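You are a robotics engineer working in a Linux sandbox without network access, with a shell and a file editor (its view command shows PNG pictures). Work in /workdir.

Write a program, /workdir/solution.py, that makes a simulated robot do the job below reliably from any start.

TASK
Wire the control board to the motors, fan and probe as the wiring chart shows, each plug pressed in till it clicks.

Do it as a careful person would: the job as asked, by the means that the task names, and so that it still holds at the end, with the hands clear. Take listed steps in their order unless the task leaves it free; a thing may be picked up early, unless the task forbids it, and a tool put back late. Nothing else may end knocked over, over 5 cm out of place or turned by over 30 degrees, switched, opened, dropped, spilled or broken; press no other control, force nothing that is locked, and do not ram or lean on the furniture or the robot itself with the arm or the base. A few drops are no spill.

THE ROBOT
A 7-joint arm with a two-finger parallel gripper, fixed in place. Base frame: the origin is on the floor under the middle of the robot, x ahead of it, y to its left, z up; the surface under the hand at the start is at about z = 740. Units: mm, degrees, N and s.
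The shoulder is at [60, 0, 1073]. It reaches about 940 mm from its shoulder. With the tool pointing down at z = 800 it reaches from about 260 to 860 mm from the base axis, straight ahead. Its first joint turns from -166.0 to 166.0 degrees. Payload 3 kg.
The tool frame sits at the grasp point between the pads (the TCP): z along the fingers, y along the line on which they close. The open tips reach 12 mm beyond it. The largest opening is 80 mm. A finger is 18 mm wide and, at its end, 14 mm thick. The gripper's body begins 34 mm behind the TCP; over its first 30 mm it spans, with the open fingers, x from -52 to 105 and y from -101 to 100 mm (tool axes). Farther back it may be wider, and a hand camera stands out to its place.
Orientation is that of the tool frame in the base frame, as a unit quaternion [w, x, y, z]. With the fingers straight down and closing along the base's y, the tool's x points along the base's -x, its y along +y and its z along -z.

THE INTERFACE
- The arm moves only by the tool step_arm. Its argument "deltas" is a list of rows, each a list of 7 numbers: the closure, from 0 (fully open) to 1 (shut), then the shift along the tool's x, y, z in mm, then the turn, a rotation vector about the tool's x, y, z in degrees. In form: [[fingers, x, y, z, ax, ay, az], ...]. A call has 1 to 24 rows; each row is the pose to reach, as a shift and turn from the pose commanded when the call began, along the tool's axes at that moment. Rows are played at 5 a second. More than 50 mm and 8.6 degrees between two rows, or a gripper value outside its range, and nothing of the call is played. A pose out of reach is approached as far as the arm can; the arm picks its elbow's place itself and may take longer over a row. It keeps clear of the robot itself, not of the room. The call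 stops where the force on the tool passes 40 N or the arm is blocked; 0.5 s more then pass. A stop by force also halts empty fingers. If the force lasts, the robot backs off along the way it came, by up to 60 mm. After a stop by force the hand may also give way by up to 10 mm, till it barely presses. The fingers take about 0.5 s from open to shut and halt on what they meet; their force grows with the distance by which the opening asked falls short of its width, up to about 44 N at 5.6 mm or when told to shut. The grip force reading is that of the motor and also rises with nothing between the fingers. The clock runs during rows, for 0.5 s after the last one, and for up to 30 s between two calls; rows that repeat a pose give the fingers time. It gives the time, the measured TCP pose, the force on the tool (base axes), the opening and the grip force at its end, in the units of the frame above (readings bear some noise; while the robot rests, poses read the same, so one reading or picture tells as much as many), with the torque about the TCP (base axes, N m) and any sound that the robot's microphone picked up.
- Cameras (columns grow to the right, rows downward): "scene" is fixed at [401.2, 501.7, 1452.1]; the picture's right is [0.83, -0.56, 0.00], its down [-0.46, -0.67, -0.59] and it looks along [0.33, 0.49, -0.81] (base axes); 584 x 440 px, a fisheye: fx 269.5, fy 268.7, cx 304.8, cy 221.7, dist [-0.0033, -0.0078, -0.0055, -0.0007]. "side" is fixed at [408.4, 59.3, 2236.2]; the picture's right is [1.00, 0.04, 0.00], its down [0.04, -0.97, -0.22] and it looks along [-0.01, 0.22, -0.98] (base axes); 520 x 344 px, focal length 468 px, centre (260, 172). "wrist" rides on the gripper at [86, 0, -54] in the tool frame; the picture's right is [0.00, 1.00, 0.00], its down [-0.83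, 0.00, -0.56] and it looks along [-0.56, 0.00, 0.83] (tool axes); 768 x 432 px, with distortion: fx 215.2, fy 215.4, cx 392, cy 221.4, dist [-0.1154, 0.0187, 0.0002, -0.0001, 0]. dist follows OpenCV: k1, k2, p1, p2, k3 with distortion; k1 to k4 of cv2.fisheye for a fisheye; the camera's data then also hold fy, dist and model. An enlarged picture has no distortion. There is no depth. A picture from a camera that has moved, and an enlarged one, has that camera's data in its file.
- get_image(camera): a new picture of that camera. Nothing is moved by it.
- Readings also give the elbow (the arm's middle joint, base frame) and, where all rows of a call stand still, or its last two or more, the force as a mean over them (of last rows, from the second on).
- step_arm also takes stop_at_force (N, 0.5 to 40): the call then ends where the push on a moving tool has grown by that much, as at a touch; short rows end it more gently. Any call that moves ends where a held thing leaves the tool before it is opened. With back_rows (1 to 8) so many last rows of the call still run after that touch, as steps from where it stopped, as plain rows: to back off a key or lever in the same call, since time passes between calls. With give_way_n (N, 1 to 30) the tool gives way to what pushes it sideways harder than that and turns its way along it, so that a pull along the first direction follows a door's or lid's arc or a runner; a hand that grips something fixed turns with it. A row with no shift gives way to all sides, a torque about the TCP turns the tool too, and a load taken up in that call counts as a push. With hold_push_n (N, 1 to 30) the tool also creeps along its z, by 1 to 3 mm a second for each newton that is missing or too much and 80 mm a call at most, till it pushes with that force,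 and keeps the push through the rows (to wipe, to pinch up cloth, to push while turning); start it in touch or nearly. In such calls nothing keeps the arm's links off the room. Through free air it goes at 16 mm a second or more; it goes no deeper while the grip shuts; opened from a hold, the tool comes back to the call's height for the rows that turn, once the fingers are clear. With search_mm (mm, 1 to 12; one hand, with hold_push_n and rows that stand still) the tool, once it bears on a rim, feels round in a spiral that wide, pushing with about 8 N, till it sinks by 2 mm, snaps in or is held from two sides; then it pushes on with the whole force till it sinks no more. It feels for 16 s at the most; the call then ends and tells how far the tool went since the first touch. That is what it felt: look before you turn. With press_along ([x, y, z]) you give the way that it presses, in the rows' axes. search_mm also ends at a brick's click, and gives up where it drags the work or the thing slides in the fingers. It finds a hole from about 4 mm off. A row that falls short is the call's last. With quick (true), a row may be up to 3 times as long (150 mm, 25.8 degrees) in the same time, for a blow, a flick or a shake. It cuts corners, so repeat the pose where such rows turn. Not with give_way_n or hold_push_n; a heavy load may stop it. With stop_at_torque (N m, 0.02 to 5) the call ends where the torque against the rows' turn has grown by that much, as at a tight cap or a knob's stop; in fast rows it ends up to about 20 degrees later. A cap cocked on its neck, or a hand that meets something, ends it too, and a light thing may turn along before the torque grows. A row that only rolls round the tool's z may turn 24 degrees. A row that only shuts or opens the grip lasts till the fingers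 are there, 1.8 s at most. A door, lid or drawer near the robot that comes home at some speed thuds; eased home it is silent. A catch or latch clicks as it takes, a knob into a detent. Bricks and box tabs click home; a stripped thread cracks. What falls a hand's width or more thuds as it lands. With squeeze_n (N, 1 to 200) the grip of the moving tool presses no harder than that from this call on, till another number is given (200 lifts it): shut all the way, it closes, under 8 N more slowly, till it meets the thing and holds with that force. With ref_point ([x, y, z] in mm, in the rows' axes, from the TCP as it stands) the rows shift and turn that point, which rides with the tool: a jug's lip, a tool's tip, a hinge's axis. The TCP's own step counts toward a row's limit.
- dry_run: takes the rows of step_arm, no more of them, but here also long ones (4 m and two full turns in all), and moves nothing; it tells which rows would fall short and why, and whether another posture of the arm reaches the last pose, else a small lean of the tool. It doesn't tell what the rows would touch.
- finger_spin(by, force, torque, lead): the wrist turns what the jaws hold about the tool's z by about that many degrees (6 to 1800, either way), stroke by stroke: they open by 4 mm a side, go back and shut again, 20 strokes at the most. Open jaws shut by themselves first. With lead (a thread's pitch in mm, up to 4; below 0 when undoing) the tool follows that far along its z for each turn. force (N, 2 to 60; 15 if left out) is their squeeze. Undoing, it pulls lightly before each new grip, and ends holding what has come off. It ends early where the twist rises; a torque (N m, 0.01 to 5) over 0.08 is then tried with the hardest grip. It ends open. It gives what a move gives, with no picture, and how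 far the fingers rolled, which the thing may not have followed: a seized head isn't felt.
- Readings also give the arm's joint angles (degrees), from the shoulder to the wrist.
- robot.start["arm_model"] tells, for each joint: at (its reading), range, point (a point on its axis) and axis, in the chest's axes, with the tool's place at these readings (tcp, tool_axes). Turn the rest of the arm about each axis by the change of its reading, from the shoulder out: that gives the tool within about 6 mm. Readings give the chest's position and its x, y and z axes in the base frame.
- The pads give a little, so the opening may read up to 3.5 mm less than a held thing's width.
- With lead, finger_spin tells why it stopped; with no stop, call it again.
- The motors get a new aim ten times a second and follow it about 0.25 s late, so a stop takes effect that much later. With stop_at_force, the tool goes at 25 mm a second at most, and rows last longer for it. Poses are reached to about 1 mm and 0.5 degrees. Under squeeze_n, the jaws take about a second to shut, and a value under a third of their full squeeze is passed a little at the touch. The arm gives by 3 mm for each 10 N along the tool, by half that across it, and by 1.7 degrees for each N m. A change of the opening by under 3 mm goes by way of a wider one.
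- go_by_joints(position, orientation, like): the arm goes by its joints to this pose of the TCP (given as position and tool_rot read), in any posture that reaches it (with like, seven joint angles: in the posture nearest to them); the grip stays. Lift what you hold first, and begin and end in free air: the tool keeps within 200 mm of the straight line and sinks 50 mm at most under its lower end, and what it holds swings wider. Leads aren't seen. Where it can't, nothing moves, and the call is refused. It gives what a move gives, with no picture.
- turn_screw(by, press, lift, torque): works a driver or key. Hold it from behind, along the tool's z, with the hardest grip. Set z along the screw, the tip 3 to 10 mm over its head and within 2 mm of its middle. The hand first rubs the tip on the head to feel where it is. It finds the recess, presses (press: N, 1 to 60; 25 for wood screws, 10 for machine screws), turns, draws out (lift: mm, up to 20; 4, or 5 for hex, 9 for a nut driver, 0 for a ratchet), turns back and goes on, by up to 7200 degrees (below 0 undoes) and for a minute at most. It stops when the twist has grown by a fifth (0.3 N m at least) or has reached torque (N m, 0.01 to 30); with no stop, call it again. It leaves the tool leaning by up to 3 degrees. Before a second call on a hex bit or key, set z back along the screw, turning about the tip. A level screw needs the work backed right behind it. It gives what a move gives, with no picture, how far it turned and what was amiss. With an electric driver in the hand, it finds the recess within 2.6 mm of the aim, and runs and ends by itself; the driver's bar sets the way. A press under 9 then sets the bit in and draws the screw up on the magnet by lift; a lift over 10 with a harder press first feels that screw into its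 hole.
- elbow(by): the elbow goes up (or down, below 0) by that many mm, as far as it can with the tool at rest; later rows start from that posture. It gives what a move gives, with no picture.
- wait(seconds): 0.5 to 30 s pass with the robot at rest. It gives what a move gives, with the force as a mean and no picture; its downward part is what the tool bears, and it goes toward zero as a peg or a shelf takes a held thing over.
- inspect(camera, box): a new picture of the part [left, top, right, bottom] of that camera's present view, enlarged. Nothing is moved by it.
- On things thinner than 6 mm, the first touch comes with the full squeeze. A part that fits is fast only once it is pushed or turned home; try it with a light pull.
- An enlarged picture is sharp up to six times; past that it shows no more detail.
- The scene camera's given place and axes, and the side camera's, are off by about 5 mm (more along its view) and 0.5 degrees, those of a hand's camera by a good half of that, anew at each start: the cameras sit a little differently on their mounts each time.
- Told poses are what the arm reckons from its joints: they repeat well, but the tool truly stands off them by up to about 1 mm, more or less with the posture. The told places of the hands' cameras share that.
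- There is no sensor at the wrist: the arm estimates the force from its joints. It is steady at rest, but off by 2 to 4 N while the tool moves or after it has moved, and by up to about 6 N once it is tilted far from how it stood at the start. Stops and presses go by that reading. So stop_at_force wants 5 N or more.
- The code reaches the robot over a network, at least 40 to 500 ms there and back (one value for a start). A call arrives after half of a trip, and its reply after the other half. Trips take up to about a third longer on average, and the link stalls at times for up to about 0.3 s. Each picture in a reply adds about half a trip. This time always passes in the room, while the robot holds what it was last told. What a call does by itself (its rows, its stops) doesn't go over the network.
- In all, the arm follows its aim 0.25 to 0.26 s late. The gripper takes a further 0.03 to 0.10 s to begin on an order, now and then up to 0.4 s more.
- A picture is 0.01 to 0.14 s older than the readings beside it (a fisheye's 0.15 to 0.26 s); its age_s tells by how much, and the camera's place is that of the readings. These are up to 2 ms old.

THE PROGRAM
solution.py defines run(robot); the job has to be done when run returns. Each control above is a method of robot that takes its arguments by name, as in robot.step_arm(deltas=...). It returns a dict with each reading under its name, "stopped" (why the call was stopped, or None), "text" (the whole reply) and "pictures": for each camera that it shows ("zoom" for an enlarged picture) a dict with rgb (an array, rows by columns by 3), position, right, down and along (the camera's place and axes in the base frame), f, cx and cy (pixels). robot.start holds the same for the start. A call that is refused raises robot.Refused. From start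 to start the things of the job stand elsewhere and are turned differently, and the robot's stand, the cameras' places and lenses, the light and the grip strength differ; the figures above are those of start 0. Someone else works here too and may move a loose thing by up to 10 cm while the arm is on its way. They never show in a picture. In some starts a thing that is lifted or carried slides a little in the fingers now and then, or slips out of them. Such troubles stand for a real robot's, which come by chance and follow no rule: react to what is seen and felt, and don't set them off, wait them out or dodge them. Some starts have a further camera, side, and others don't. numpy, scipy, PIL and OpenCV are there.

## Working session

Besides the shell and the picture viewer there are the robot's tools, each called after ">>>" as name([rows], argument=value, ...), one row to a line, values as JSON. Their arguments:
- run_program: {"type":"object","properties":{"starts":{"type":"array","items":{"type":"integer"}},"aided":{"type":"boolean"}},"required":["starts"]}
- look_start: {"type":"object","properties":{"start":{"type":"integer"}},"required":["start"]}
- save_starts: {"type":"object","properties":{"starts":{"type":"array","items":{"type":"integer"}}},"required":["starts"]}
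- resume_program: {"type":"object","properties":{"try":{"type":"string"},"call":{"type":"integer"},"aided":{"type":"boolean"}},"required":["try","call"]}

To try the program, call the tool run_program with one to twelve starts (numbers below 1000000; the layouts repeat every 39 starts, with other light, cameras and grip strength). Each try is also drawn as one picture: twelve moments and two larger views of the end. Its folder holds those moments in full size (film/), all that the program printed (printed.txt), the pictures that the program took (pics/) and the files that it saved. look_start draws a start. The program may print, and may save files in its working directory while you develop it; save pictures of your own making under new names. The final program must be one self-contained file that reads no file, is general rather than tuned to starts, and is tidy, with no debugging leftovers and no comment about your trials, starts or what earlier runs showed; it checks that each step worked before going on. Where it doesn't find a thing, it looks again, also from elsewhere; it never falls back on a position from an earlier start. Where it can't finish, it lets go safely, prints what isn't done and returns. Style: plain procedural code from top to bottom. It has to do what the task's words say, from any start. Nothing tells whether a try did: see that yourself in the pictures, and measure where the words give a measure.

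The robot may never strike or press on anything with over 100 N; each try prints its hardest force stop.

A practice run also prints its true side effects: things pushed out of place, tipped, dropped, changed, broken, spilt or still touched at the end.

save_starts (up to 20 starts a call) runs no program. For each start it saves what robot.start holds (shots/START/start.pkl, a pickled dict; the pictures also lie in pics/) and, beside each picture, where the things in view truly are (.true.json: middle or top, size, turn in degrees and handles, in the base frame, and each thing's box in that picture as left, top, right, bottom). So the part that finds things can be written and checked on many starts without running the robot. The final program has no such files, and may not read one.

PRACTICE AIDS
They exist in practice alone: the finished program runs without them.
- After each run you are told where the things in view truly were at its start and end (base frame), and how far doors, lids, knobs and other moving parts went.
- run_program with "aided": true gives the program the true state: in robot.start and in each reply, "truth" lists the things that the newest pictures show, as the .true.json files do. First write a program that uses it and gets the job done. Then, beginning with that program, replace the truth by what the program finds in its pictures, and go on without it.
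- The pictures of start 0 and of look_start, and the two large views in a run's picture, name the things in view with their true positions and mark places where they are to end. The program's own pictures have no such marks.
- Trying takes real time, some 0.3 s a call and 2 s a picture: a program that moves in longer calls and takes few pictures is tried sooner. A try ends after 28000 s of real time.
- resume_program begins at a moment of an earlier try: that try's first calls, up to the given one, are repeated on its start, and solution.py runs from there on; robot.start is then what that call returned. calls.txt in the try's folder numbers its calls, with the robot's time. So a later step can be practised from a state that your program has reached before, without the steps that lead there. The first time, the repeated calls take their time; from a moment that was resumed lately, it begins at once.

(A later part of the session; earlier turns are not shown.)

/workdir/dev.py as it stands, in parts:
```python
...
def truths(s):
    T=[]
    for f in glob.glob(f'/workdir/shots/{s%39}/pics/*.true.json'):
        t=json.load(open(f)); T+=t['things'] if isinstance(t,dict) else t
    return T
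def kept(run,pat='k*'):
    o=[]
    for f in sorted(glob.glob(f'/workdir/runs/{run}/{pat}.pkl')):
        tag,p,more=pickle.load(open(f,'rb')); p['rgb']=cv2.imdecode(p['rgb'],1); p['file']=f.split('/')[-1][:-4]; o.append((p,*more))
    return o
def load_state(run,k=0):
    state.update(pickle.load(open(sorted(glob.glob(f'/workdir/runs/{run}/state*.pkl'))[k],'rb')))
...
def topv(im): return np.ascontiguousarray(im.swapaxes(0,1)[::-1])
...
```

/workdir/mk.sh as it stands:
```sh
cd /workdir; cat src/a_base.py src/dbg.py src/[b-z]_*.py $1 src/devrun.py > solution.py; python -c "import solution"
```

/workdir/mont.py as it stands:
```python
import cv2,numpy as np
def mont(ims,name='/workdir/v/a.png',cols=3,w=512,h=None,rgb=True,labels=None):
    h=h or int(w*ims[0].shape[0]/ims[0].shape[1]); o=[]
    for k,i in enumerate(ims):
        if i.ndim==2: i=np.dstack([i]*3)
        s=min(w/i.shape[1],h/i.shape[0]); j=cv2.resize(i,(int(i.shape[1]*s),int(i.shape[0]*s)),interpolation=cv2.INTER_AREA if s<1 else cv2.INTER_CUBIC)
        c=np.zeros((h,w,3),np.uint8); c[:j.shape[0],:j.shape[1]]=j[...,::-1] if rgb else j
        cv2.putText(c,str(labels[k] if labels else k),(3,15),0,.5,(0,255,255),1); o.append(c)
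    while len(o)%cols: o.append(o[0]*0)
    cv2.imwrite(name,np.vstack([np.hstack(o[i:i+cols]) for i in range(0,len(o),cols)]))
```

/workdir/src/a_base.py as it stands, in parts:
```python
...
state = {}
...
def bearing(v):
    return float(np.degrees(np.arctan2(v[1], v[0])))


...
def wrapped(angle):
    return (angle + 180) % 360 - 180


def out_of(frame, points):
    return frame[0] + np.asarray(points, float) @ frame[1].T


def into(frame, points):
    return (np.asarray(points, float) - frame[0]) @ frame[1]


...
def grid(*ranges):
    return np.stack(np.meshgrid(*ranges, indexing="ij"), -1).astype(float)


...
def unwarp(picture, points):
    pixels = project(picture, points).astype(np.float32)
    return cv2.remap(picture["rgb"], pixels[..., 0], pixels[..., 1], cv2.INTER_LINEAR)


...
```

```bash
cd /workdir && cat src/c_leads.py; sed -n 1,250p src/d_work.py
```

```text
# ---------------------------------------------------------------- seeing the leads
# A plug's frame sits amid its body: x toward the nose, y across its width, z out of its broad face.

def disc(size):
    return cv2.getStructuringElement(cv2.MORPH_ELLIPSE, (size, size))


def depth_in(mask):
    return cv2.distanceTransform(mask.astype(np.uint8), cv2.DIST_L2, cv2.DIST_MASK_PRECISE)


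def tints(rgb, blur=5):
    """For each pixel, the number of the lead whose colour it has, or -1. Outlines lie where the colour has halved."""
    hue, saturation, value = cv2.cvtColor(blurred(rgb / state["white"], 0.8), cv2.COLOR_RGB2HSV).transpose(2, 0, 1)
    off, colourful = np.abs(wrapped(hue[..., None] - state["hues"])), saturation * value
    glossy = (colourful > 22) & (np.abs(hue - 40) > 30)
    mask = ((saturation > 0.23) | glossy) & (colourful > 6) & (off.min(-1) < 22)
    mask &= (depth_in(mask) > blur // 2) & (colourful > 20) | (colourful > 0.5 * cv2.dilate(colourful, disc(blur)))
    return np.where(mask, off.argmin(-1), -1)


def at_height(lens, points, z):
    """Where the rays from the lens through the points reach that height."""
    return lens + (points - lens) * ((z - lens[2]) / (points[..., 2] - lens[2]))[..., None]


def overview(robot, variant):
    """A map of the leads around the board: coloured points 1 mm apart, their lead and how far within it they lie."""
    board = state["board"]
    level = state["table"] + 5 - board[0][2]
    x, pitch = ((0, -24), (140, 4), (-140, 4))[variant]
    go_look(robot, out_of(board, [x, 20, level]), ahead(), pitch, 420)
    pictures = [photo(robot, out_of(board, grid([-20 * side, 540 * side], [-190, 190], [level]))) for side in (-1, 1)]
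    cells = out_of(board, grid(np.arange(-575, 576), np.arange(-186, 230), [level])[:, :, 0])
    second = in_view(pictures[1], project(pictures[1], cells), 3)
    colours = np.where(second[..., None], unwarp(pictures[1], cells), unwarp(pictures[0], cells))
    bare = np.median(colours[200:-200:4, 50:280:4], (0, 1))
    state["white"] = bare / bare.mean()
    lens, tint = camera_of(pictures[0])[0], tints(colours)
    x, y, _ = into(board, at_height(lens, cells, state["table"] + 18)).transpose(2, 0, 1)
    on_board = (np.abs(x) < 82) & (y > -84) & (y < 26)
    tint[on_board & (tint == np.median(tint[on_board]))] = -1
    depth = sum(depth_in(tint == number) for number in range(len(NAMES)))
    tint[cv2.dilate((depth > 12).astype(np.uint8), disc(29)) > 0] = -1
    thick = cv2.dilate((depth > 4).astype(np.uint8), disc(11)) > 0
    tops = cells + UP * np.where(thick, 5, -1)[..., None]
    DBGMAP(colours, pictures)
    maps = {"points": cells, "tops": tops, "tint": tint, "depth": depth, "thick": thick}
    return {"lens": lens, **{key: values[tint >= 0] for key, values in maps.items()}}


def rough_plugs(table, name):
    """Frames of the thick ends of a lead in the map, off the board and the rail."""
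    mine = table["tint"] == NAMES.index(name)
    points, depth = table["points"][mine], table["depth"][mine]
    x, y, _ = into(state["board"], points).T
    left = np.where((np.abs(x) < 92) & (y > -94) & (y < 36) | (np.abs(x) < 245) & (y > 108), 0, depth)
    plugs = []
    while len(plugs) < 4 and left.max(initial=0) > 4:
        middle = points[(length(points - points[left.argmax()]) < 16) & (depth > 3.2)].mean(0)
        distance = length(points - middle)
        cable = points[(distance > 17) & (distance < 38)]
        if len(cable) > 15 and length(middle - cable.mean(0)) > 12:
            plugs.append((middle, turned(UP * bearing(middle - cable.mean(0)))))
        left[distance < 25] = 0
    return plugs


def lead_points(tables, name):
    """Points along a lead in space, from maps seen from different places, and which of them lie on a plug."""
    top, *others = tables
    heights = np.arange(2, 130, 1.5)
    mine = (top["tint"] == NAMES.index(name)) & (top["depth"] > 1.3)
    spots = at_height(top["lens"], top["points"][mine][:, None], state["table"] + heights)
    miss = np.tile(heights * 0.003, (len(spots), 1))
    for table in others:
        seen = cKDTree(table["points"][(table["tint"] == NAMES.index(name)) & (table["depth"] > 1.3)])
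        miss += np.minimum(seen.query(at_height(table["lens"], spots, state["table"] + 5))[0], 4)
    miss = ndimage.gaussian_filter1d(miss, 1.5, axis=1)
    found = miss.min(1) < 3
    return spots[np.arange(len(spots)), miss.argmin(1)][found], top["thick"][mine][found]


def plug_sight(picture, name, near):
    """The plug nearest to a point in a picture: a map of the distance from its outline (mm) and the ray to it."""
    camera = camera_of(picture)
    scale = length(near - camera[0]) / picture["f"]
    mask = (tints(picture["rgb"], 7) == NAMES.index(name)).astype(np.uint8)
    cores = depth_in(cv2.morphologyEx(mask, cv2.MORPH_CLOSE, disc(5))) * scale > 3.4
    count, labels, _, middles = cv2.connectedComponentsWithStats(cores.astype(np.uint8))
    if count < 2:
        raise Trouble("no plug shows where it was expected")
    nearest = 1 + length(middles[1:] - project(picture, near)).argmin()
    colourful = np.ptp(blurred(picture["rgb"] / state["white"], 0.8), axis=2)
    mask &= colourful > 0.22 * np.median(colourful[labels == nearest])
    mask = cv2.medianBlur(cv2.morphologyEx(mask, cv2.MORPH_CLOSE, disc(5)), 5) > 0
    ray = unit(camera[1] @ np.r_[(middles[nearest] - [picture["cx"], picture["cy"]]) / picture["f"], 1])
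    outline = blurred(np.where(mask, 0.5 - depth_in(mask), depth_in(~mask) - 0.5), 1.5) * scale
    return {"picture": picture, "camera": camera, "ray": ray, "outline": outline}


def plug_edges(width):
    """Points on the body's edges and around the nose's root, the two faces that meet at each, and their rounding."""
    x, y, z = np.eye(3)
    body, root = np.array([10, width / 2, 5]) - ROUNDING, np.array([10, width / 2 - 1.5, 3.5])
    edges = []
    for a, share in grid([-1, 1], np.linspace(-0.85, 0.85, 6)).reshape(-1, 2):
        edges += [((along * share + first * a + second * b) * body, (first * a, second * b), ROUNDING)
                  for along, first, second in ((x, y, z), (y, z, x), (z, x, y)) for b in (-1, 1)]
        edges += [((x + along * share + side * a) * root, (side * a, -x), 0.15) for along, side in ((y, z), (z, y))]
    return [np.array(column) for column in zip(*edges)]


def hidden_by(low, high, points, rays):
    """Which rays, from the points toward the lens, pass through the box."""
    ends = (np.array([low, high])[:, None, None] - points) / (rays + 1e-9)
    return ends.max(0).min(-1) > np.maximum(ends.min(0).max(-1), 0)


def fit_plug(sights, width, frames, stiffness=1e-3):
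    """Fit each frame to the plug's outlines, held back by a stiffness per shift and turn: the best (misfit, frame)."""
    points, faces, rounding = plug_edges(width)
    places, axes = np.array([frame[0] for frame in frames]), np.array([frame[1] for frame in frames])
    moved = np.zeros((len(frames), 6))

    def gaps(points):
        world = places[:, None] + points @ axes.transpose(0, 2, 1)
        pixels = [project(sight["picture"], world, sight["camera"]) for sight in sights]
        return np.hstack([np.where(in_view(sight["picture"], seen), sample(sight["outline"], seen) + rounding, 1.0)
                          for sight, seen in zip(sights, pixels)])

    def on_outline(sight):
        rays = np.einsum("nij,ni->nj", axes, sight["camera"][0] - places)[:, None] - points
        first, second = np.einsum("pfj,npj->fnp", faces, rays) > 0
        hidden = hidden_by([10, 1.5 - width / 2, -3.5], [17, width / 2 - 1.5, 3.5], points, rays)
        hidden |= hidden_by([-16, -3, -3], [-10, 3, 3], points, rays)
        return np.where(rounding == ROUNDING, (first != second) & ~hidden, first & ~second)

    for tolerance in np.geomspace(3, 0.3, 16):
        gap, used = gaps(points), np.hstack([on_outline(sight) for sight in sights])
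        nudged = [points + way * 0.1 for way in np.eye(3)] + [points @ turned(way * 0.1).T for way in np.eye(3)]
        slope = np.stack([(gaps(other) - gap) / 0.1 for other in nudged], 1)
        weighted = slope * (used / (1 + (gap / tolerance) ** 2) ** 2)[:, None]
        system = weighted @ slope.transpose(0, 2, 1) + np.diag(stiffness + np.repeat([0.02, 0.002], 3))
        step = -np.linalg.solve(system, weighted @ gap[..., None] + (moved * stiffness)[..., None])[..., 0]
        step /= np.maximum(1, np.abs(step / np.repeat([3, 12], 3)).max(1, keepdims=True))
        moved += step
        places, axes = places + np.einsum("nij,nj->ni", axes, step[:, :3]), axes @ turned(step[:, 3:])
    misfit = (np.minimum(np.abs(gaps(points)), 1) * used).sum(1) / used.sum(1)
    ends = grid([13.5, -13], [-1.5, 0, 1.5], [0]).reshape(-1, 3) @ axes.transpose(0, 2, 1) + places[:, None]
    paleness = sum(sample(sight["picture"]["rgb"].min(2), project(sight["picture"], ends)) for sight in sights)
    misfit += paleness[:, :3].sum(1) < paleness[:, 3:].sum(1)
    best = misfit.argmin()
    return float(misfit[best]), (places[best], axes[best])


def plug_pose(sights, width):
    """The plug's frame from one or more sights: (misfit, frame). It lies flat unless the outlines say otherwise."""
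    lens, ray = sights[-1]["camera"][0], sights[-1]["ray"]
    middle = lens + ray * (state["table"] + 5 - lens[2]) / ray[2]
    if len(sights) > 1:
        across = [np.eye(3) - np.outer(sight["ray"], sight["ray"]) for sight in sights]
        middle = np.linalg.solve(sum(across), sum(a @ sight["camera"][0] for a, sight in zip(across, sights)))
    level = np.array([0, 0, 0 if len(sights) > 1 else 1e4, 1e4, 1e4, 0])
    misfit, frame = fit_plug(sights, width, [(middle, turned(UP * yaw)) for yaw in range(0, 360, 20)], level)
    if len(sights) > 1:
        turns = grid(range(0, 360, 36), [-35, 0, 35], [-45, 0, 45, 90]).reshape(-1, 3)
        guesses = [(middle, axes) for axes in Rotation.from_euler("ZYX", turns, degrees=True).as_matrix()]
        free = fit_plug(sights, width, [frame] + guesses * (misfit > 0.15), 1e-4)
        DBG("fit", misfit, free[0], free[1][0], np.degrees(np.arcsin(free[1][1][2, :2])))
        if free[0] < 0.8 * misfit - 0.03:
            misfit, frame = free
    return misfit, (frame[0], frame[1] * ([1, 1, 1] if frame[1][2, 2] > 0 else [1, -1, -1]))


# ---------------------------------------------------------------- planning a grasp

def fixtures():
    """Points on the tops of the board and of the devices on the rail, and on a wall before the chart."""
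    points = [grid(np.linspace(-83, 83, 25), np.linspace(-85, 27, 17), [19]),
              grid(np.linspace(-68, 68, 18), np.linspace(-68, 8, 10), [30]),
              grid(np.linspace(-215, 215, 70), [128, 140, 155, 170, 180], [20, 40, 60]),
              grid(np.linspace(-190, 190, 62), [120], [30, 43]),
              grid(np.linspace(-190, 190, 62), [144, 154, 164], [73, 86]),
              grid(np.linspace(-330, 330, 50), [225], np.arange(20, 280, 15))]
    points += [grid([-7, 0, 7], [-5, 5], [40, 50]) + [*BOARD_SOCKETS[name], 0] for name, part in state["plugged"] if part == "board"]
    return out_of(state["board"], np.vstack([part.reshape(-1, 3) for part in points]) - UP * BOARD_MOUTH_Z)


def box_gap(boxes, points):
    """The least distance from the points to boxes given as (low corner, high corner)."""
    boxes = np.array(boxes, float)[:, :, None]
    return length(np.maximum(boxes[:, 0] - points, points - boxes[:, 1]).clip(0)).min(initial=99)


def hand_room(pose, obstacles):
    """How far the hand, fingers aside, keeps from the table and the obstacles."""
    corners = np.array([grid(*np.transpose(box)) for box in HAND_BOXES])
    return min(box_gap(HAND_BOXES, into(pose, obstacles)), out_of(pose, corners)[..., 2].min() - state["table"])


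def finger_room(pose, obstacles, width, opening):
    """How far the fingers keep from the obstacles while they close from the opening on a thing of that width."""
    points = into(pose, obstacles)
    points[:, 1] = np.abs(points[:, 1])
    return box_gap([((-9, width / 2, -8), (9, opening / 2 + 14, 12)),
                    ((-11, width / 2, -34), (11, opening / 2 + 26, -8))], points)


def grasp_of(lean):
    """The tool in the plug's frame: leaning back over the cable, with the camera on the nose's side."""
    axes = tool_axes(180, -lean)
    return np.array([8.3 - (axes @ [9, 0, 12])[0], 0, -4.0 - (axes @ [-9, 0, 12])[2]]), axes


def lying(plug):
    """The plug's frame once it lies flat on the table."""
    return np.r_[plug[0][:2], state["table"] + 5], turned(UP * bearing(plug[1][:, 0]))


def grasp_pose(plug, lean):
    return chained(lying(plug), grasp_of(lean))


def seat_of(name, part):
    """The frame of a plug that sits in the socket."""
    if part == "board":
        return chained(state["board"], (np.array([*BOARD_SOCKETS[name], 10.0]), np.array([[0, 1, 0], [0, 0, -1], [-1, 0, 0]])))
    return chained(state["rail"], (np.array([state["rail places"][name], -10.0, 0]), turned(UP * 90)))


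def clutter_around(plug, name, table):
    """The map's points without the plug itself and the start of its cable."""
    x, y, _ = np.abs(into(plug, table["points"]) + [9, 0, 0]).T
    return table["tops"][(x > 31) | (y > PLUG_WIDTH[name] / 2 + 5) | (table["tint"] != NAMES.index(name))]


def misses_at(name, place):
    """The leans of the hand with which a plug of the lead was missed at this place."""
    return [lean for missed, lean in state["misses"][name] if length(missed - place) < 15]


def grasp_options(name, part, table):
    """The ways to grip a plug of the lead for that part (or for the table), as (cost, lean, opening, plug)."""
    width, options = PLUG_WIDTH[name], []
    for plug in rough_plugs(table, name):
        clutter, misses = clutter_around(plug, name, table), misses_at(name, plug[0])
        obstacles = np.vstack([fixtures(), clutter])
        for rank, lean in enumerate(LEANS[part]):
            pose = grasp_pose(plug, lean)
            goal = pose if part == "table" else chained(seat_of(name, part), grasp_of(lean))
            room = hand_room(pose, obstacles)
            plays = [play for play in (10, 7, 4, 0) if finger_room(pose, obstacles, width, width + play) > 0.5]
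            if room > 1 and plays and len(misses) < 2:
                awkward = max(strain(pose), strain(shifted(pose, UP * 70))) + strain(goal)
                cramped = 10 / room + 10 / (hand_room(goal, clutter) + 1) + (10 - plays[0]) ** 2 / 8
                if awkward < 25:
                    cost = rank + 2 * awkward + cramped + 20 * len(misses) + 5 * (lean in misses)
                    options.append((cost, lean, width + max(plays[0], 3), plug))
    return options


def side_of(name):
    return np.sign(state["rail places"][name])


def parked(name, angle):
    """Where the free plug comes to rest when its lead is laid out from the rail at this angle."""
    place = seat_of(name, "rail")[0] + toward(ahead() + 180 + side_of(name) * 0.88 * angle) * min(258, 298 - 1.1 * angle)
    return lying((place, turned(UP * (ahead() + 180 + side_of(name) * 1.35 * angle))))


def parking(name, table):
    """The angle at which to lay the lead out from the rail so that its free plug can be gripped: (score, angle)."""
    others = table["points"][table["tint"] != NAMES.index(name)]
    angles, scores = np.arange(10, 80, 3), []
    for angle in angles:
        plug = parked(name, angle)
        free = box_gap([((-25, 0, -20), (15, 0, 20))], into(plug, others)) - 24
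        strays = [chained(plug, ([0, aside, 0], turned(UP * turn))) for aside, turn in ((-22, 0), (22, 0), (0, -15), (0, 15))]
        blocked = sum(hand_room(grasp_pose(stray, LEANS["board"][1]), fixtures()) < 2 for stray in strays)
        scores.append(min(free, 30, into(state["board"], plug[0])[1] + 130) - 10 * blocked - abs(angle - 45) / 10)
    scores = ndimage.uniform_filter1d(scores, 3)
    return scores.max(), angles[scores.argmax()]


# ---------------------------------------------------------------- handling a plug

def holding(plug):
    """The tool pose that puts the held plug at this frame."""
    return chained(plug, inverse(state["hold"]))


def edgewise():
    """Whether the plug is held by its broad faces."""
    return abs(state["hold"][1][1, 1]) < 0.5


def heading_of(pose):
    return bearing(pose[1][:, 1]) - 90


def board_route(name, start):
    """Tool poses from the grip to just before the board's socket. They keep the cable slack, and come in low
    from the robot's side so that the fingers push other cables away from the mouth."""
    seated = holding(seat_of(name, "board"))
    front_row = any(part == "board" and BOARD_SOCKETS[other][1] for other, part in state["plugged"])
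    offset = [side_of(name) * 25, -15, 32] if BOARD_SOCKETS[name][1] else [0, -14, 75] if front_row else [0, -42, 32]
    entry = shifted(seated, state["board"][1] @ offset)
    raised = shifted(start, UP * 60 + unit((seat_of(name, "rail")[0] - start[0]) * [1, 1, 0]) * 35)
    squared = between(raised, entry, 0.4)[0] + UP * 18, tool_axes(heading_of(seated), -30)
    return [raised, between(raised, squared, 0.5)] + [between(squared, entry, share) for share in np.linspace(0, 1, 4)]


def seen_near(picture, name, expected, stiffness, tolerance):
    """The frame of a plug that should lie about as expected; None where it is not seen clearly."""
    try:
        misfit, plug = fit_plug([plug_sight(picture, name, expected[0])], PLUG_WIDTH[name], [expected], np.array(stiffness))
    except Trouble:
        return None
    DBG("near", name, misfit, into(expected, plug[0]), turn_of(expected[1].T @ plug[1]))
    return None if misfit > tolerance or apart(expected, plug, 12, 40) else plug


def seen_hold(robot, name):
    """The held plug's frame in the tool's, as the camera sees it, or None."""
    if edgewise():
        return None
    expected = chained(tool_pose(), state["hold"])
    picture = photo(robot, around(out_of(expected, [2, 0, 0]), 19))
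    DBGKEEP("hold", picture, name, expected)
    plug = seen_near(picture, name, expected, [1e-4, 1e-2, 1e-4, 1e3, 1e-3, 0.1], 0.35)
    return plug and chained(inverse(tool_pose()), plug)


def reach_down(robot, pose, opening):
    """Bring the open fingers down to the pose, gently at the end."""
    state["closure"] = 1 - opening / 80
    if glide(robot, [shifted(pose, UP * 16)], 20):
        glide(robot, [pose], 4, stop_at_force=9)
    if apart(pose, tool_pose(), 3, 3):
        raise Trouble("something is in the fingers' way")


def grips(robot, width):
    """Shut the fingers. True where they hold something of that width."""
    set_fingers(robot, 0)
    return abs(held_width() - width) < 0.55


def flatten(robot, plug, pose, opening):
    """Pinch the upper part of a tilted plug lightly, and press it flat on the table."""
    set_fingers(robot, opening)
    reach_down(robot, shifted(pose, UP * max(plug[0][2] - state["table"] - 2, 4)), opening)
    set_fingers(robot, 0, 5)
    glide(robot, [pose], 1)


def confirm_hold(robot, name, tolerance):
    """Check by sight how the gripped plug sits between the fingers."""
    state["seen hold"] = seen_hold(robot, name) or state["hold"]
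    slid = into(state["hold"], state["seen hold"][0])[0]
    if apart(state["hold"], state["seen hold"], [tolerance, 5, 7], 15):
        raise Trouble("the plug sits badly between the fingers")
    if abs(slid) > 2:
        state["hold"] = chained(state["hold"], ([slid, 0, 0], np.eye(3)))
    state["held"] = {"name": name, "width": held_width(), "play": 1.5, "reach": 255, "taken": tool_pose()}


def look_at_plug(robot, name, part, lean, rough):
    """The plug's frame, from two close views."""
    plug, sights = rough, []
    for height, aside, back in ((110, 85, lean - 15), (55, 0, 0)):
        pose = grasp_pose(plug, lean)
        later = [pose] + (board_route(name, pose) + [holding(seat_of(name, part))] if part == "board" else [])
        above = shifted(pose, UP * (height + max(plug[0][2] - rough[0][2], 0)) - rough[1][:, 0] * back)
        inward = pose[1][:, 1] * aside * np.sign(pose[1][:, 1] @ (state["board"][0] * 0.8 - pose[0]))
        follow(robot, [shifted(above, inward if strain(shifted(above, inward)) < 10 else -inward)], later)
        sights.append(plug_sight(photo(robot, around(plug[0], 42)), name, plug[0]))
        DBGKEEP("look", sights[-1]["picture"], name, plug)
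        misfit, plug = plug_pose(sights, PLUG_WIDTH[name])
        DBG("plug", misfit, into(state["board"], plug[0]), wrapped(bearing(plug[1][:, 0]) - ahead()))
        if len(sights) == 1 and misfit > 0.25:
            plug = between(plug, rough, 0.5)[0], rough[1]
        if length((plug[0] - rough[0])[:2]) > 20 or plug[1][:, 0] @ rough[1][:, 0] < 0.5:
            raise Trouble("the plug does not lie as the map showed")
    if misfit > 0.5:
        raise Trouble("the plug was not made out")
    return plug


def pick(robot, name, part, options):
    """Grip a plug in the best of the ways: across its width, or edgewise if it lies on its side."""
    _, lean, opening, rough = min(options, key=lambda option: option[0])
    state["misses"][name].append((rough[0], lean))
    state["hold"], width = inverse(grasp_of(lean)), PLUG_WIDTH[name]
    plug = look_at_plug(robot, name, part, lean, rough)
    middle, axes = lying(plug)
    pose = shifted(grasp_pose(plug, lean), axes[:, 0] * (-5 if abs(plug[1][2, 1]) > 0.6 else 0))
    tilted, roll = apart(lying(plug), plug, 3.5, 8), 0
    if not tilted:
        reach_down(robot, pose, opening)
    if tilted or not grips(robot, width):
        flatten(robot, plug, pose, opening)
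        DBG("FLATTEN", name, plug[0][2] - state["table"], np.degrees([np.arcsin(plug[1][2, 0]), np.arctan2(plug[1][2, 1], plug[1][2, 2])]), held_width())
        if grips(robot, PLUG_THICKNESS - 0.3):
            middle[2], roll = state["table"] + width / 2, 90 * np.sign(BOARD_SOCKETS[name][0])
        elif not grips(robot, width):
            raise Trouble("the plug is not squarely between the fingers")
    if roll and part == "rail":
        state["sideways"][name] += 1
        raise Trouble("the plug lies on its side")
    state["hold"] = into(tool_pose(), middle) * [1, 0, 1], state["hold"][1] @ turned([roll, 0, 0])
    confirm_hold(robot, name, 5)
    state["misses"][name] = []


def pick_in_socket(robot, name, part, gap):
    """Grip a plug that stands in its socket, short of home by about the gap."""
    plug = chained(seat_of(name, part), ([-gap, 0, 0], np.eye(3)))
    lean = min(LEANS[part], key=lambda lean: strain(chained(plug, grasp_of(lean))) + lean / 10)
    state["misses"][name].append((plug[0], lean))
    state["hold"] = inverse(grasp_of(lean))
    follow(robot, [shifted(holding(plug), UP * 90)], [holding(plug)])
    set_fingers(robot, PLUG_WIDTH[name] + 2)
```

```bash
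cd /workdir && sed -n 251,600p src/d_work.py; cat slip.py
```

```text
    reach_down(robot, holding(plug), PLUG_WIDTH[name] + 2)
    if not grips(robot, PLUG_WIDTH[name]):
        raise Trouble("the plug is not squarely between the fingers")
    confirm_hold(robot, name, 8)


def unplug_from_board(robot, name):
    pick_in_socket(robot, name, "board", 0)
    state["plugged"].discard((name, "board"))
    glide(robot, [shifted(tool_pose(), UP * 15)], 3)


def outstretched(place, heading, pitch):
    """A tool pose with the fingers swung away from the robot where that helps it reach: far out and high up."""
    swing = np.clip((length(place[:2]) + place[2] - TABLE_Z - 750) / 8, 0, 20)
    return place, turned(toward(bearing(place) - 90) * swing) @ tool_axes(heading, pitch)


def hoist(height):
    """The tool pose, above the table's middle, that lets the held lead hang free."""
    x, y, _ = into(state["board"], tool_pose()[0])
    place = out_of(state["board"], [np.clip(x, -270, 270), np.clip(y, -30, 20), height - BOARD_MOUTH_Z])
    return outstretched(place, heading_of(tool_pose()), -10)


def laying_course(name, angle, height):
    """Tool poses that set the hanging end of the lead down and lay the cable from there to above the rail's socket."""
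    seat = seat_of(name, "rail")
    landing = seat[0] - toward(ahead() + side_of(name) * angle) * 245
    swivel = min(side_of(name) * angle, wrapped(bearing(landing - state["chest"]) - ahead()))
    first, last = landing + toward(ahead() + swivel) * 45, out_of(seat, [-14, 0, 0])
    return [holding((np.r_[(first + (last - first) * share)[:2], state["table"] + high],
                     turned(UP * (ahead() + swivel * (1 - share)))))
            for share, high in ((0, height), (0, 272), (0.24, 240), (0.56, 195), (1, 106))]


def carry_to_rail(robot, name, table):
    """Lift the whole lead, lay it out toward a free place, and bring the held plug before its socket."""
    seat, angle = seat_of(name, "rail"), parking(name, table)[1]
    glide_freely(robot, [shifted(tool_pose(), UP * 70)], 20)
    height = 400 if into(state["board"], tool_pose()[0])[0] * side_of(name) < 100 else 320
    before = holding(shifted(seat, -seat[1][:, 0] * 12))
    DBG("LAY", angle, into(state["board"], parked(name, angle)[0]))
    course = [hoist(height), *laying_course(name, angle, height)]
    if (name, "board") in state["plugged"]:
        course = [(seat_of(name, "board")[0] + UP * 140, course[-1][1]), course[-1]]
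    follow(robot, course, [before])
    glide_freely(robot, [before], 15)


def line_up(robot, name):
    """Allow in the hold for how far the plugs beside the socket are seen to stand aside."""
    seats = {other: seat_of(other, part) for other, part in state["plugged"]
             if length(seat_of(other, part)[0] - seat_of(name, "board")[0]) < 35}
    if seats and not edgewise():
        picture = photo(robot, [around(seat[0], 22) for seat in seats.values()])
        DBGKEEP("line", picture, *list(seats.items())[0])
        seen = {other: seen_near(picture, other, seat, [1e-4, 1e-4, 1, 1e3, 1e3, 1], 0.6) for other, seat in seats.items()}
        asides = [into(seats[other], plug[0])[1] for other, plug in seen.items() if plug]
        if asides:
            aside = np.mean(asides) - into(state["hold"], state["seen hold"][0])[1]
            DBG("LINE", aside)
            state["hold"] = chained(state["hold"], ([0, np.clip(aside, -0.4, 0.4) - aside, 0], np.eye(3)))


def carry_to_board(robot, name):
    """Bring the held plug above its socket on the board."""
    route, seated = board_route(name, tool_pose()), holding(seat_of(name, "board"))
    glide_freely(robot, [shifted(tool_pose(), UP * 25), route[0]], 20)
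    follow(robot, route[1:], [seated])
    glide_freely(robot, [at_level(route[-1], seated[0][2] + 13), shifted(seated, UP * 13 - toward(ahead()) * 14)], 10)
    line_up(robot, name)
    above = shifted(holding(seat_of(name, "board")), UP * 12)
    glide_freely(robot, [shifted(above, -toward(ahead()) * 13), above], 7)


def press_home(robot, name, part):
    """Feel the held plug into the socket and press it in. True once it has clicked."""
    seat = seat_of(name, part)
    way = seat[1][:, 0]
    for search, push, doubt in ((4, 18, 1.0), (7, 24, 0.5)):
        seen = seen_hold(robot, name)
        if seen and apart(state["seen hold"], seen, np.array([2.5, 5, 5]) * doubt, 12 * doubt):
            state["hold"] = chained(state["hold"], chained(inverse(state["seen hold"]), seen))
            state["seen hold"] = seen
            DBG("SLID")
            if hand_room(holding(seat), fixtures()) < 1:
                return False
        before = shifted(holding(seat), -way * 10)
        glide(robot, [before], 10)
        reply = note(robot.step_arm(deltas=[[1, 0, 0, 0, 0, 0, 0]] * 6, hold_push_n=push, search_mm=search,
                                    press_along=(way @ tool_pose()[1]).tolist()))
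        DBG("PRESS", name, part, (tool_pose()[0] - holding(seat)[0]) @ seat[1], state["heard"])
        if "snap" in reply.get("heard", ""):
            return True
        glide(robot, [shifted(tool_pose(), way * ((before[0] - tool_pose()[0]) @ way - 2))], 4)
    return False


def let_go(robot, play=5):
    """Open the fingers a little, draw them off what they held and raise the hand."""
    state["held"] = None
    set_fingers(robot, min(held_width() + play, 80))
    pose = tool_pose()
    glide(robot, [shifted(pose, UP * 30 - pose[1][:, 2] * 10)], 13)
    glide(robot, [shifted(pose, UP * 60 - pose[1][:, 2] * 10)], 16)
    upright = tool_axes(heading_of(pose), -20)
    follow(robot, [at_level((pose[0], upright), max(pose[0][2], state["table"] + 220))])
    set_fingers(robot, 80)


# ---------------------------------------------------------------- moving a lead whose plug cannot be gripped

def anchor_of(name):
    """Where the lead is plugged in, or None."""
    return next((seat_of(name, part)[0] for part in ("rail", "board") if (name, part) in state["plugged"]), None)


def cable_lengths(points, anchor):
    """How much cable there is at least between the anchor and each of the lead's points."""
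    tree, straight = cKDTree(points[:, :2]), length(points - anchor)
    along = dijkstra(tree.sparse_distance_matrix(tree, 9), indices=straight.argmin()) + straight.min()
    return np.where(np.isfinite(along), np.maximum(along, straight), straight)


def cable_grasp(tables, name, anchor):
    """The best free place to pinch the cable, far from the anchor or else near an end: (pose, opening, how far).
    The tool's x points along the cable, toward that end."""
    points, thick = lead_points(tables, name)
    if len(points) < 30:
        raise Trouble("the lead is not in sight")
    far = length(points - points.mean(0)) + 150 if anchor is None else cable_lengths(points, anchor)
    firm, loose = [fixtures()], [fixtures()]
    for other in set(NAMES) - {name}:
        spots, plugs = lead_points(tables, other)
        firm.append(spots[plugs | (anchor_of(other) is not None)][::3] + UP * 2)
        loose.append(spots[::3] + UP * 2)
    choices = []
    for k in np.unique(points[:, :2] // 9, axis=0, return_index=True)[1]:
        near = length(points - points[k]) < 14
        if near.sum() < 25 or thick[near].any() or far[k] < 110:
            continue
        middle = points[near].mean(0)
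        way = np.linalg.svd(points[near] - middle)[2][0]
        way *= np.sign(way @ (far[near] @ (points[near] - middle)))
        obstacles = np.vstack([*firm, points[length(points - middle) > 30]])
        for skew, deep in grid([0, -25, 25, -45, 45], [7, 3]).reshape(-1, 2):
            pose = np.r_[middle[:2], max(middle[2] - deep, state["table"]) + 12], tool_axes(bearing(-way) + skew, 0)
            opening = 13 + 0.4 * abs(skew)
            room = min(hand_room(pose, firm[0]), finger_room(pose, obstacles, 0, opening))
            if room > 1.5 and abs(way[2]) < 0.7:
                room = min(room, finger_room(pose, np.vstack(loose), 0, opening))
                merit = far[k] / 12 + min(room, 8) + 15 * (room > 1.5) - abs(skew) / 12 + deep / 3 + 4 * np.random.rand()
                choices.append((merit, pose, opening, far[k]))
    for _, pose, opening, reach in sorted(choices, key=lambda choice: -choice[0])[:60]:
        if strain(shifted(pose, UP * 90)) < 4 and strain(pose) < 4:
            return pose, opening, reach
    raise Trouble("the cable cannot be reached")


def free_lane(table, name, pitch):
    """Tool poses that lay a hanging lead down, outward, in the freest strip beside the board."""
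    others = into(state["board"], table["points"][table["tint"] != NAMES.index(name)])

    def freedom(lane):
        return min(box_gap([((170, lane[1], -99), (470, lane[1], 99))], others * [lane[0], 1, 1]), 70) - abs(lane[1] + 20) / 8

    side, y = max(grid([-1, 1], range(-100, 61, 10)).reshape(-1, 2), key=freedom)
    course = [outstretched(out_of(state["board"], [side * x, y, high - BOARD_MOUTH_Z]), ahead() + side * 70, pitch)
              for x, high in ((200, 380), (200, 260), (260, 190), (330, 120), (370, 22))]
    return course[:-1] + [(course[-1][0], tool_axes(ahead() + side * 70, pitch))]


def lay_down(robot, table):
    """Lay the held lead out where there is room: away from its socket if one end is plugged in."""
    name, pitch = state["held"]["name"], -min(np.degrees(np.arcsin(state["held"]["taken"][1][2, 0])), 40)
    anchor = anchor_of(name)
    DBG("LAYDOWN", name)
    glide(robot, [shifted(tool_pose(), UP * 50)], 15)
    if anchor is None:
        course = [hoist(400), *free_lane(table, name, pitch)]
    else:
        plug = parked(name, parking(name, table)[1])
        place = anchor + unit(plug[0] - anchor) * min(state["held"]["reach"], 257 if (name, "rail") in state["plugged"] else 215)
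        end = np.r_[place[:2], state["table"] + 22], tool_axes(bearing(-plug[1][:, 0]), pitch)
        raised = shifted(end, UP * 70 + (anchor - place) * 0.12)
        course = [shifted(between(tool_pose(), raised, 0.5), UP * 25), raised, end]
    follow(robot, course[:-1], course[-1:])
    glide(robot, course[-1:], 10, stop_at_force=9)
    state["misses"][name] = []


def take_cable(robot, name):
    """Pinch the lead by its cable."""
    tables = [overview(robot, variant) for variant in (1, 2, 0)][::-1]
    pose, opening, reach = cable_grasp(tables, name, anchor_of(name))
    DBG("SHIFT", name, into(state["board"], pose[0]) + [0, 0, 28], wrapped(bearing(pose[1][:, 0]) - ahead()), opening)
    follow(robot, [shifted(pose, UP * 90)], [pose])
    set_fingers(robot, opening)
    reach_down(robot, pose, opening)
    set_fingers(robot, 0)
    if not 2 < held_width() < 9:
        raise Trouble("the cable was missed")
    state["held"] = {"name": name, "width": held_width(), "play": 1.5, "reach": min(reach - 8, 215), "taken": tool_pose()}


def lead_in_way(name, part, table):
    """The loose lead that keeps the fingers from the plug, or else the plug's own lead."""
    for other in NAMES:
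        if other != name and not {(other, "rail"), (other, "board")} <= state["plugged"]:
            without = {key: table[key][table["tint"] != NAMES.index(other)] for key in ("points", "tops", "tint", "depth")}
            if grasp_options(name, part, without):
                return other
    return name


def take_up(robot, name, table):
    """Grip a lead to lay it elsewhere: by a plug where one is free, else by the cable."""
    options = grasp_options(name, "table", table)
    if options:
        pick(robot, name, "table", options)
    else:
        take_cable(robot, name)


# ---------------------------------------------------------------- the job

def check_sockets(robot):
    """Look at all sockets, and forget the plugs that have come out. Returns the ends that stand in theirs unlatched."""
    home, present, standing = set(), set(), set(ENDS)
    for part, x, swivel, pitch, distance in (("board", 0, 25, 15, 205), ("board", 0, -25, 15, 205),
                                             ("rail", -100, 0, -8, 250), ("rail", 100, 0, -8, 250)):
        go_look(robot, out_of(state[part], [x, -15, 0]), ahead() + swivel, pitch, distance)
        picture = photo(robot, [around(seat_of(name, part)[0], 25) for name in NAMES])
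        DBGKEEP("check", picture, part)
        tint = tints(picture["rgb"])
        for name in NAMES:
            seat = seat_of(name, part)
            face = 5 * np.sign(into(seat, camera_of(picture)[0])[2])
            front, rear = (sample(tint == NAMES.index(name), project(picture, out_of(seat, grid(strip, range(-4, 5), [face])))).mean()
                           for strip in ((7.4, 8, 8.6), range(-9, 2)))
            DBG("check", name, part, front, rear)
            if front > 0.3:
                home.add((name, part))
            if max(front, rear) > 0.25:
                present.add((name, part))
            if rear < 0.45:
                standing.discard((name, part))
    DBG("CHECK loose", state["plugged"] - home, "standing", standing - (state["plugged"] & home))
    state["plugged"] &= home if "pop" in state["heard"] else present
    return standing - state["plugged"]


def next_end(table, ends):
    """Which open end comes next: a begun lead first, inner leads before outer ones, the board's front row last."""
    names = [name for name in NAMES if (name, "rail") in ends or (name, "board") in ends]
    names = [name for name in names if any(end[0] == name for end in state["plugged"])] or names
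    names = [name for name in names if not BOARD_SOCKETS[name][1]] or names
    names.sort(key=lambda name: -abs(state["rail places"][name]))
    choices = [(name, "rail" if (name, "rail") in ends else "board") for name in {side_of(n): n for n in names}.values()]
    return max(choices, key=lambda end: (bool(grasp_options(*end, table)), parking(end[0], table)[0]))


def connect(robot, name, part, table, standing):
    """One attempt at an end of a lead. Where its plug cannot be gripped for that, a lead is taken up to make room.
    Only the board takes a plug edgewise, so a lead that lies on its side reaches the rail by way of the board."""
    sideways = state["sideways"][name] if part == "rail" else 0
    if sideways > 1 and (name, "board") not in state["plugged"]:
        part = "board"
    options = grasp_options(name, part, table)
    DBG("PICK", name, part, [(into(state["board"], p[0])[:2], round(wrapped(bearing(p[1][:, 0]) - ahead()))) for p in rough_plugs(table, name)], len(options))
    if (name, part) in standing and not misses_at(name, seat_of(name, part)[0]):
        pick_in_socket(robot, name, part, 4)
    elif part == "rail" and sideways > 2:
        state["sideways"][name] = 0
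        unplug_from_board(robot, name)
        carry_to_rail(robot, name, table)
    elif not options:
        return take_up(robot, lead_in_way(name, part, table), table)
    elif part == "board":
        pick(robot, name, part, options)
        carry_to_board(robot, name)
    else:
        pick(robot, name, part, options)
        carry_to_rail(robot, name, table)
    if not press_home(robot, name, part):
        raise Trouble("the plug did not click")
    state["plugged"].add((name, part))
    let_go(robot, 2.5)


def attempt(step, robot, *details):
    """Run a step. False where it did not work out."""
    try:
        step(robot, *details)
    except (Trouble, robot.Refused) as trouble:
        print(f"Setback: {trouble}")
        DBG("TROUBLE", trouble)
        DBGPIC(robot, "trouble")
        return False
    return True


def work_on(robot, attempts):
    """Look over the table and make one attempt at the next open end; the hand ends empty."""
    table = overview(robot, 0)
    name, part = next_end(table, open_ends(attempts))
    attempts[name] += 1
    attempt(connect, robot, name, part, table, state["standing"])
    state["doubt"] = state["closure"] > 0
    if state["held"]:
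        attempt(lay_down, robot, table)


def open_ends(attempts):
    return [end for end in ENDS if end not in state["plugged"] and attempts[end[0]] < 14]


def wire(robot):
    attempts = dict.fromkeys(NAMES, 0)
    state["doubt"] = False
    for _ in range(60):
        try:
            if state["closure"]:
                let_go(robot)
            DBGSTATE()
            doubt = state["doubt"] or "pop" in state["heard"] or len(state["plugged"]) == len(ENDS)
            state["standing"] = check_sockets(robot) if doubt else set()
            state["heard"], state["doubt"] = "", False
            if not open_ends(attempts):
                return
            work_on(robot, attempts)
        except (Trouble, robot.Refused) as trouble:
            print(f"Setback: {trouble}")
            DBG("TROUBLE", trouble)


def run(robot):
    robot = DBGRobot(robot)
    begin(robot)
    survey(robot)
    state["rail places"] = {"FAN": -180, "Y": -108, "X": -36, "FEED": 36, "Z": 108, "PROBE": 180}
    wire(robot)
    print(len(state["plugged"]), "plugged")

LIMIT[0]=800
_swing=swing_to; SLIPS=[2]; RNG=np.random.default_rng()
def swing_to(robot,pose,posture,splits=3):
    _swing(robot,pose,posture,splits)
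    if state["held"] and state["held"]["width"]>8 and SLIPS[0] and RNG.random()<0.07:
        SLIPS[0]-=1; DBG("SHIFT EMULATED SLIP",into(state["board"],tool_pose()[0]))
        robot.step_arm(deltas=[[1-(held_width()+8)/80,0,0,0,0,0,0]]*4)
        set_fingers(robot,0)
_survey=survey
def survey(robot):
    for p in _survey(robot): CALLS[0]+=0; DBGKEEP("rail%d"%np.random.randint(1000),p)
    go_look(robot,out_of(state['rail'],[0,20,20]),ahead(),-15,260)
    DBGKEEP("tops",photo(robot,out_of(state['rail'],grid([-150,150],[-10,50],[20]))))
    go_look(robot,out_of(state['rail'],[0,190,110]),ahead(),25,420)
    DBGKEEP("wide",photo(robot))
    DBGKEEP("chart",photo(robot,out_of(state['rail'],grid([-330,330],[170],[0,200]))))
```

```bash
cd /workdir && sh mk.sh && cat > t21.py <<'E'
exec(open('dev.py').read())
R=['023_start%d'%s for s in (53,74,50,114,68,20)]
ims=[];L=[]
for r in R:
    for t in ('k*wide','k*chart'):
        p=kept(r,t)[0][0]; ims.append(p['rgb'][::-1,::-1]); L.append(r+t)
mont(ims,cols=4,w=480,labels=L)
ims=[];L=[]
for r in R[:3]:
    for t in ('k*_rail*','k*tops'):
        for p in kept(r,t): ims.append(p[0]['rgb'][::-1,::-1]); L.append(r+t); print(p[0]['rgb'].shape)
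mont(ims,name='/workdir/v/b.png',cols=3,w=640,labels=L)
E
python t21.py
```

```text
(435, 768, 3)
(435, 768, 3)
(435, 768, 3)
(435, 768, 3)
(435, 768, 3)
(435, 768, 3)
(435, 768, 3)
(435, 768, 3)
(435, 768, 3)
```

View /workdir/v/a.png

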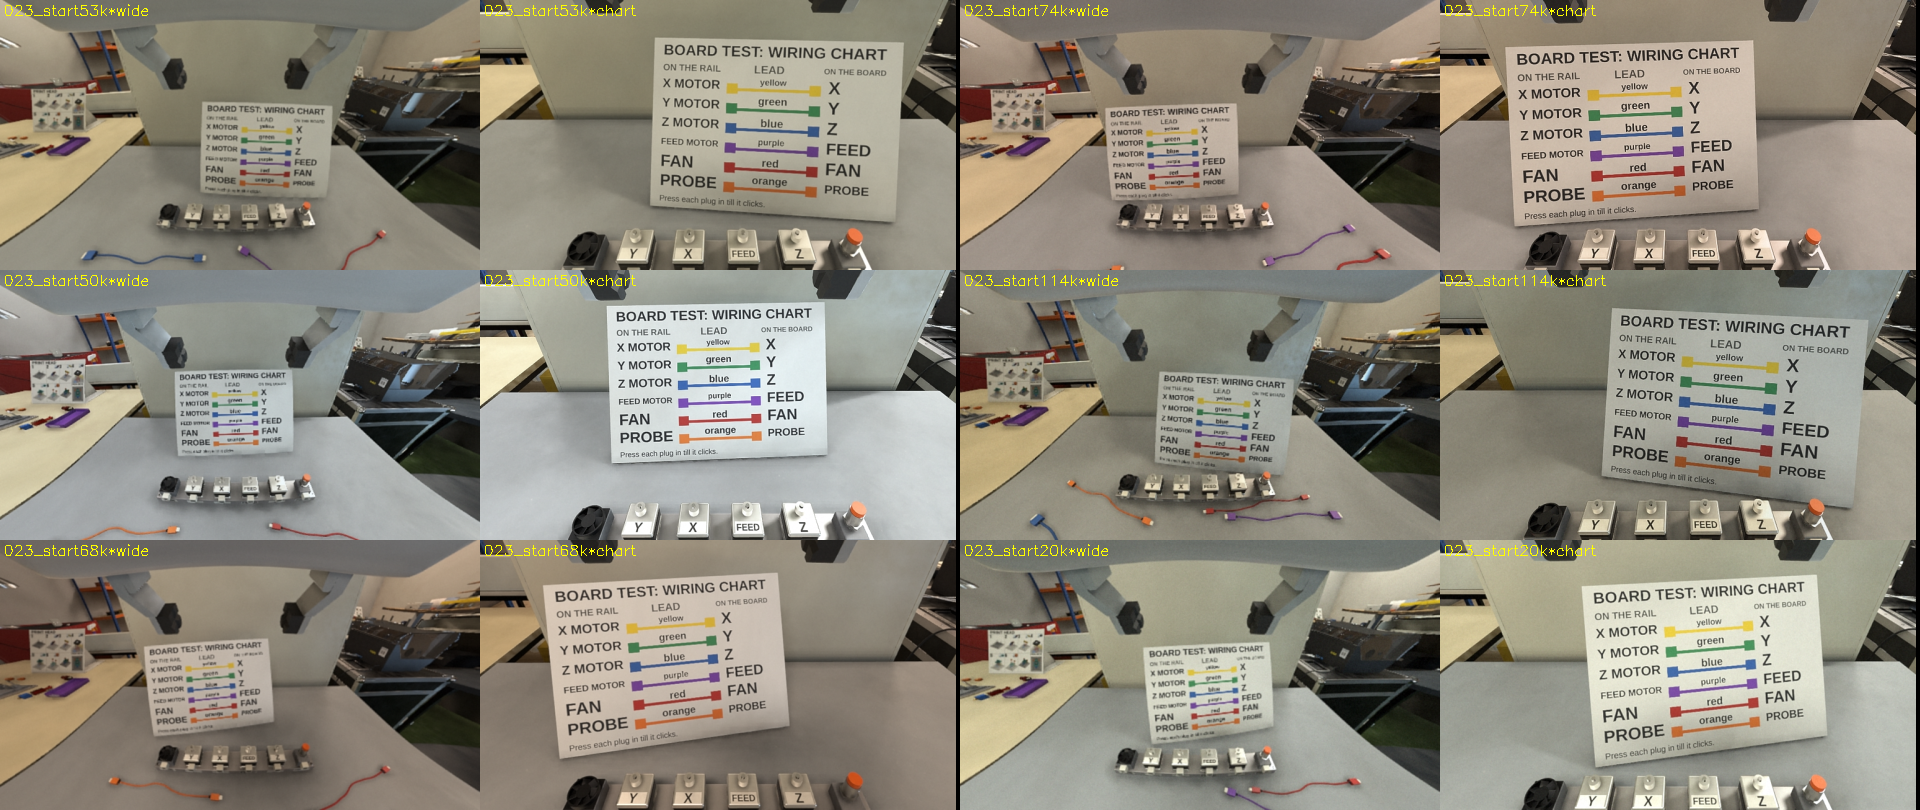

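View /workdir/v/b.png

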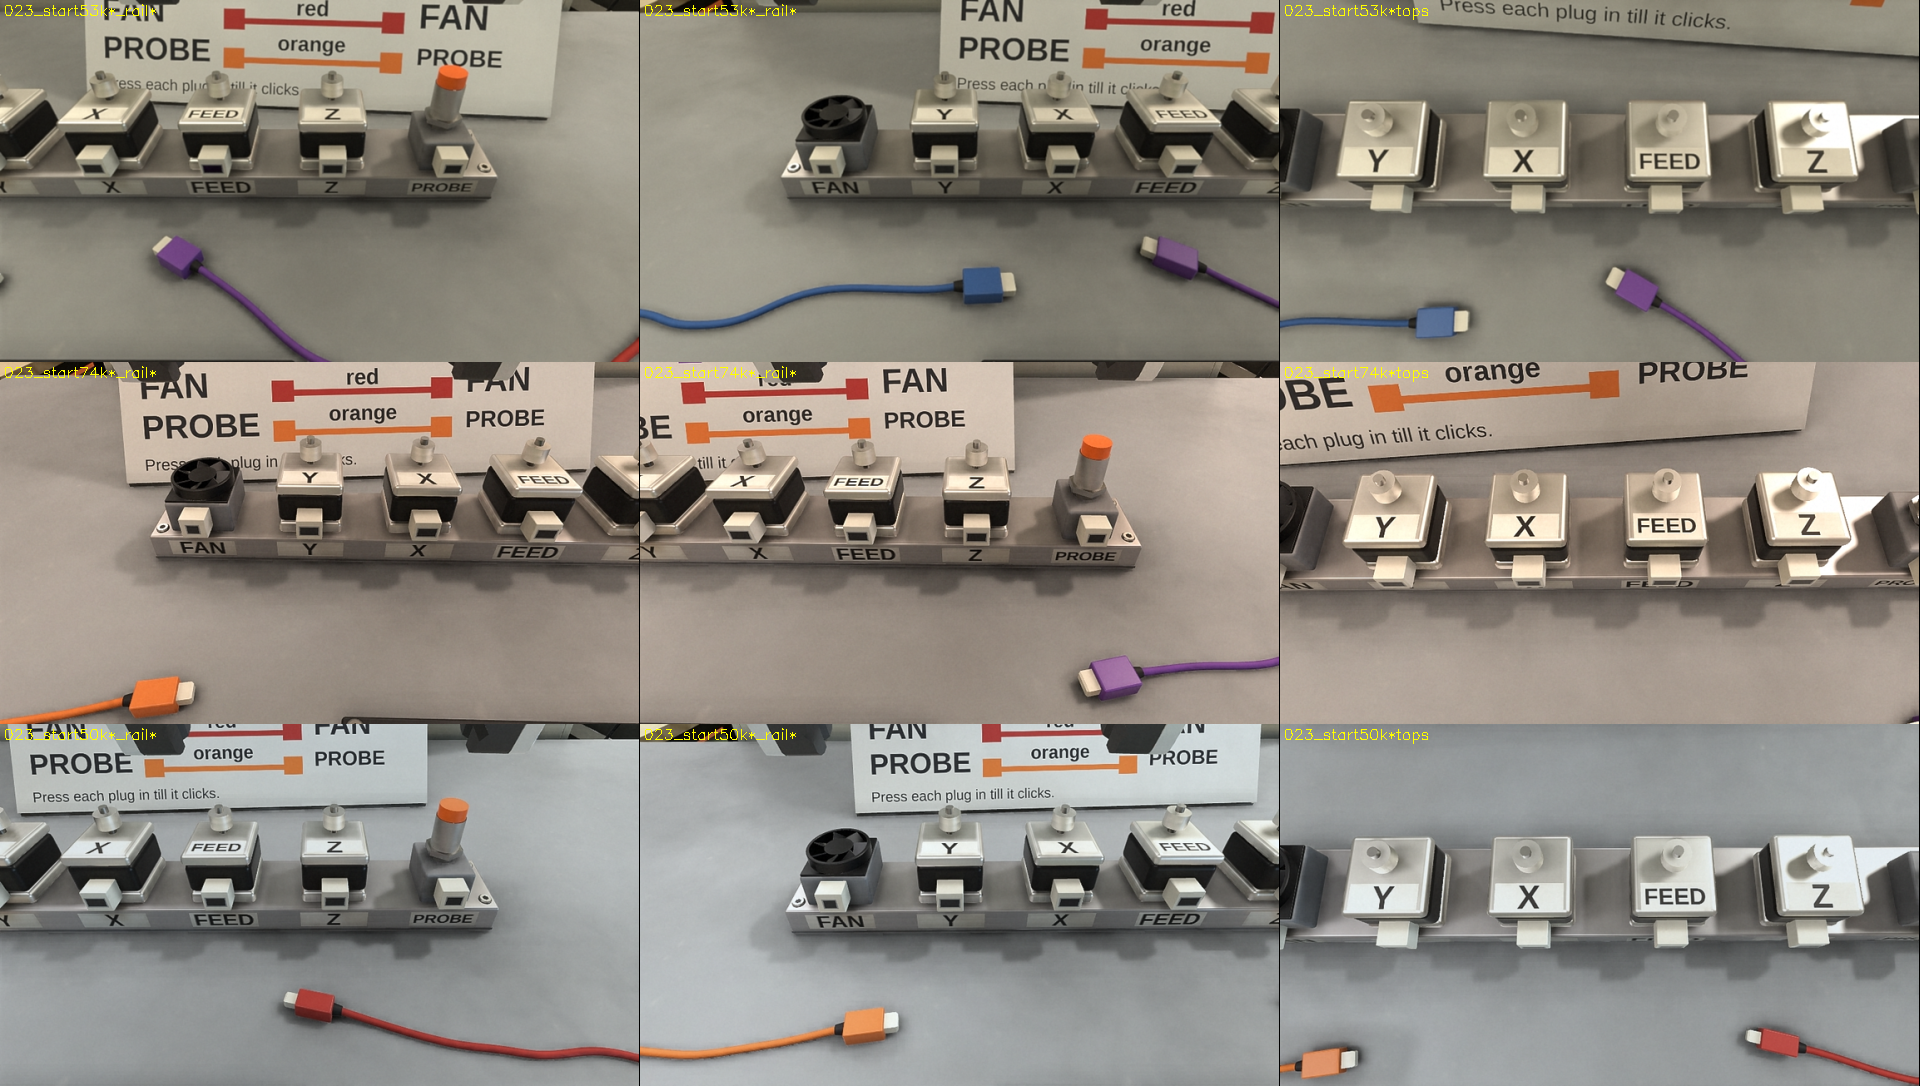

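```bash
cd /workdir && cat > t21.py <<'E'
exec(open('dev.py').read())
B=pickle.load(open('boards.pkl','rb'))
o=[]
for k in range(39):
    T=[t for t in truths(k) if 'chart' in t['name']]
    if k==0: print(T[0])
    if T:
        t=T[0]; m=t.get('middle') or t.get('top'); o.append([k,*into((B[k][0],B[k][1]),m), wrapped(t['turn']-bearing(B[k][1][:,0])) if np.isscalar(t.get('turn')) else 0])
o=np.array(o); print(len(o),o.min(0),o.max(0)); print(o[:,1:3].round().tolist())
r='023_start74'; load_state(r)
ims=[];L=[]
for z in (18,20,22,24):
  for t in ('k*_rail*','k*tops','k*chart'):
    for p in kept(r,t):
        ims.append(topv(unwarp(p[0],out_of(state['rail'],grid(np.arange(-140,140,.4),np.arange(0,50,.4),[z])[:,:,0])))); L.append(f'{z} {t}')
mont(ims,cols=2,w=700,labels=L)
E
python t21.py
```

```text
Traceback (most recent call last):
  File "/workdir/t21.py", line 6, in <module>
    if k==0: print(T[0])
                   ~^^^
IndexError: list index out of range
```

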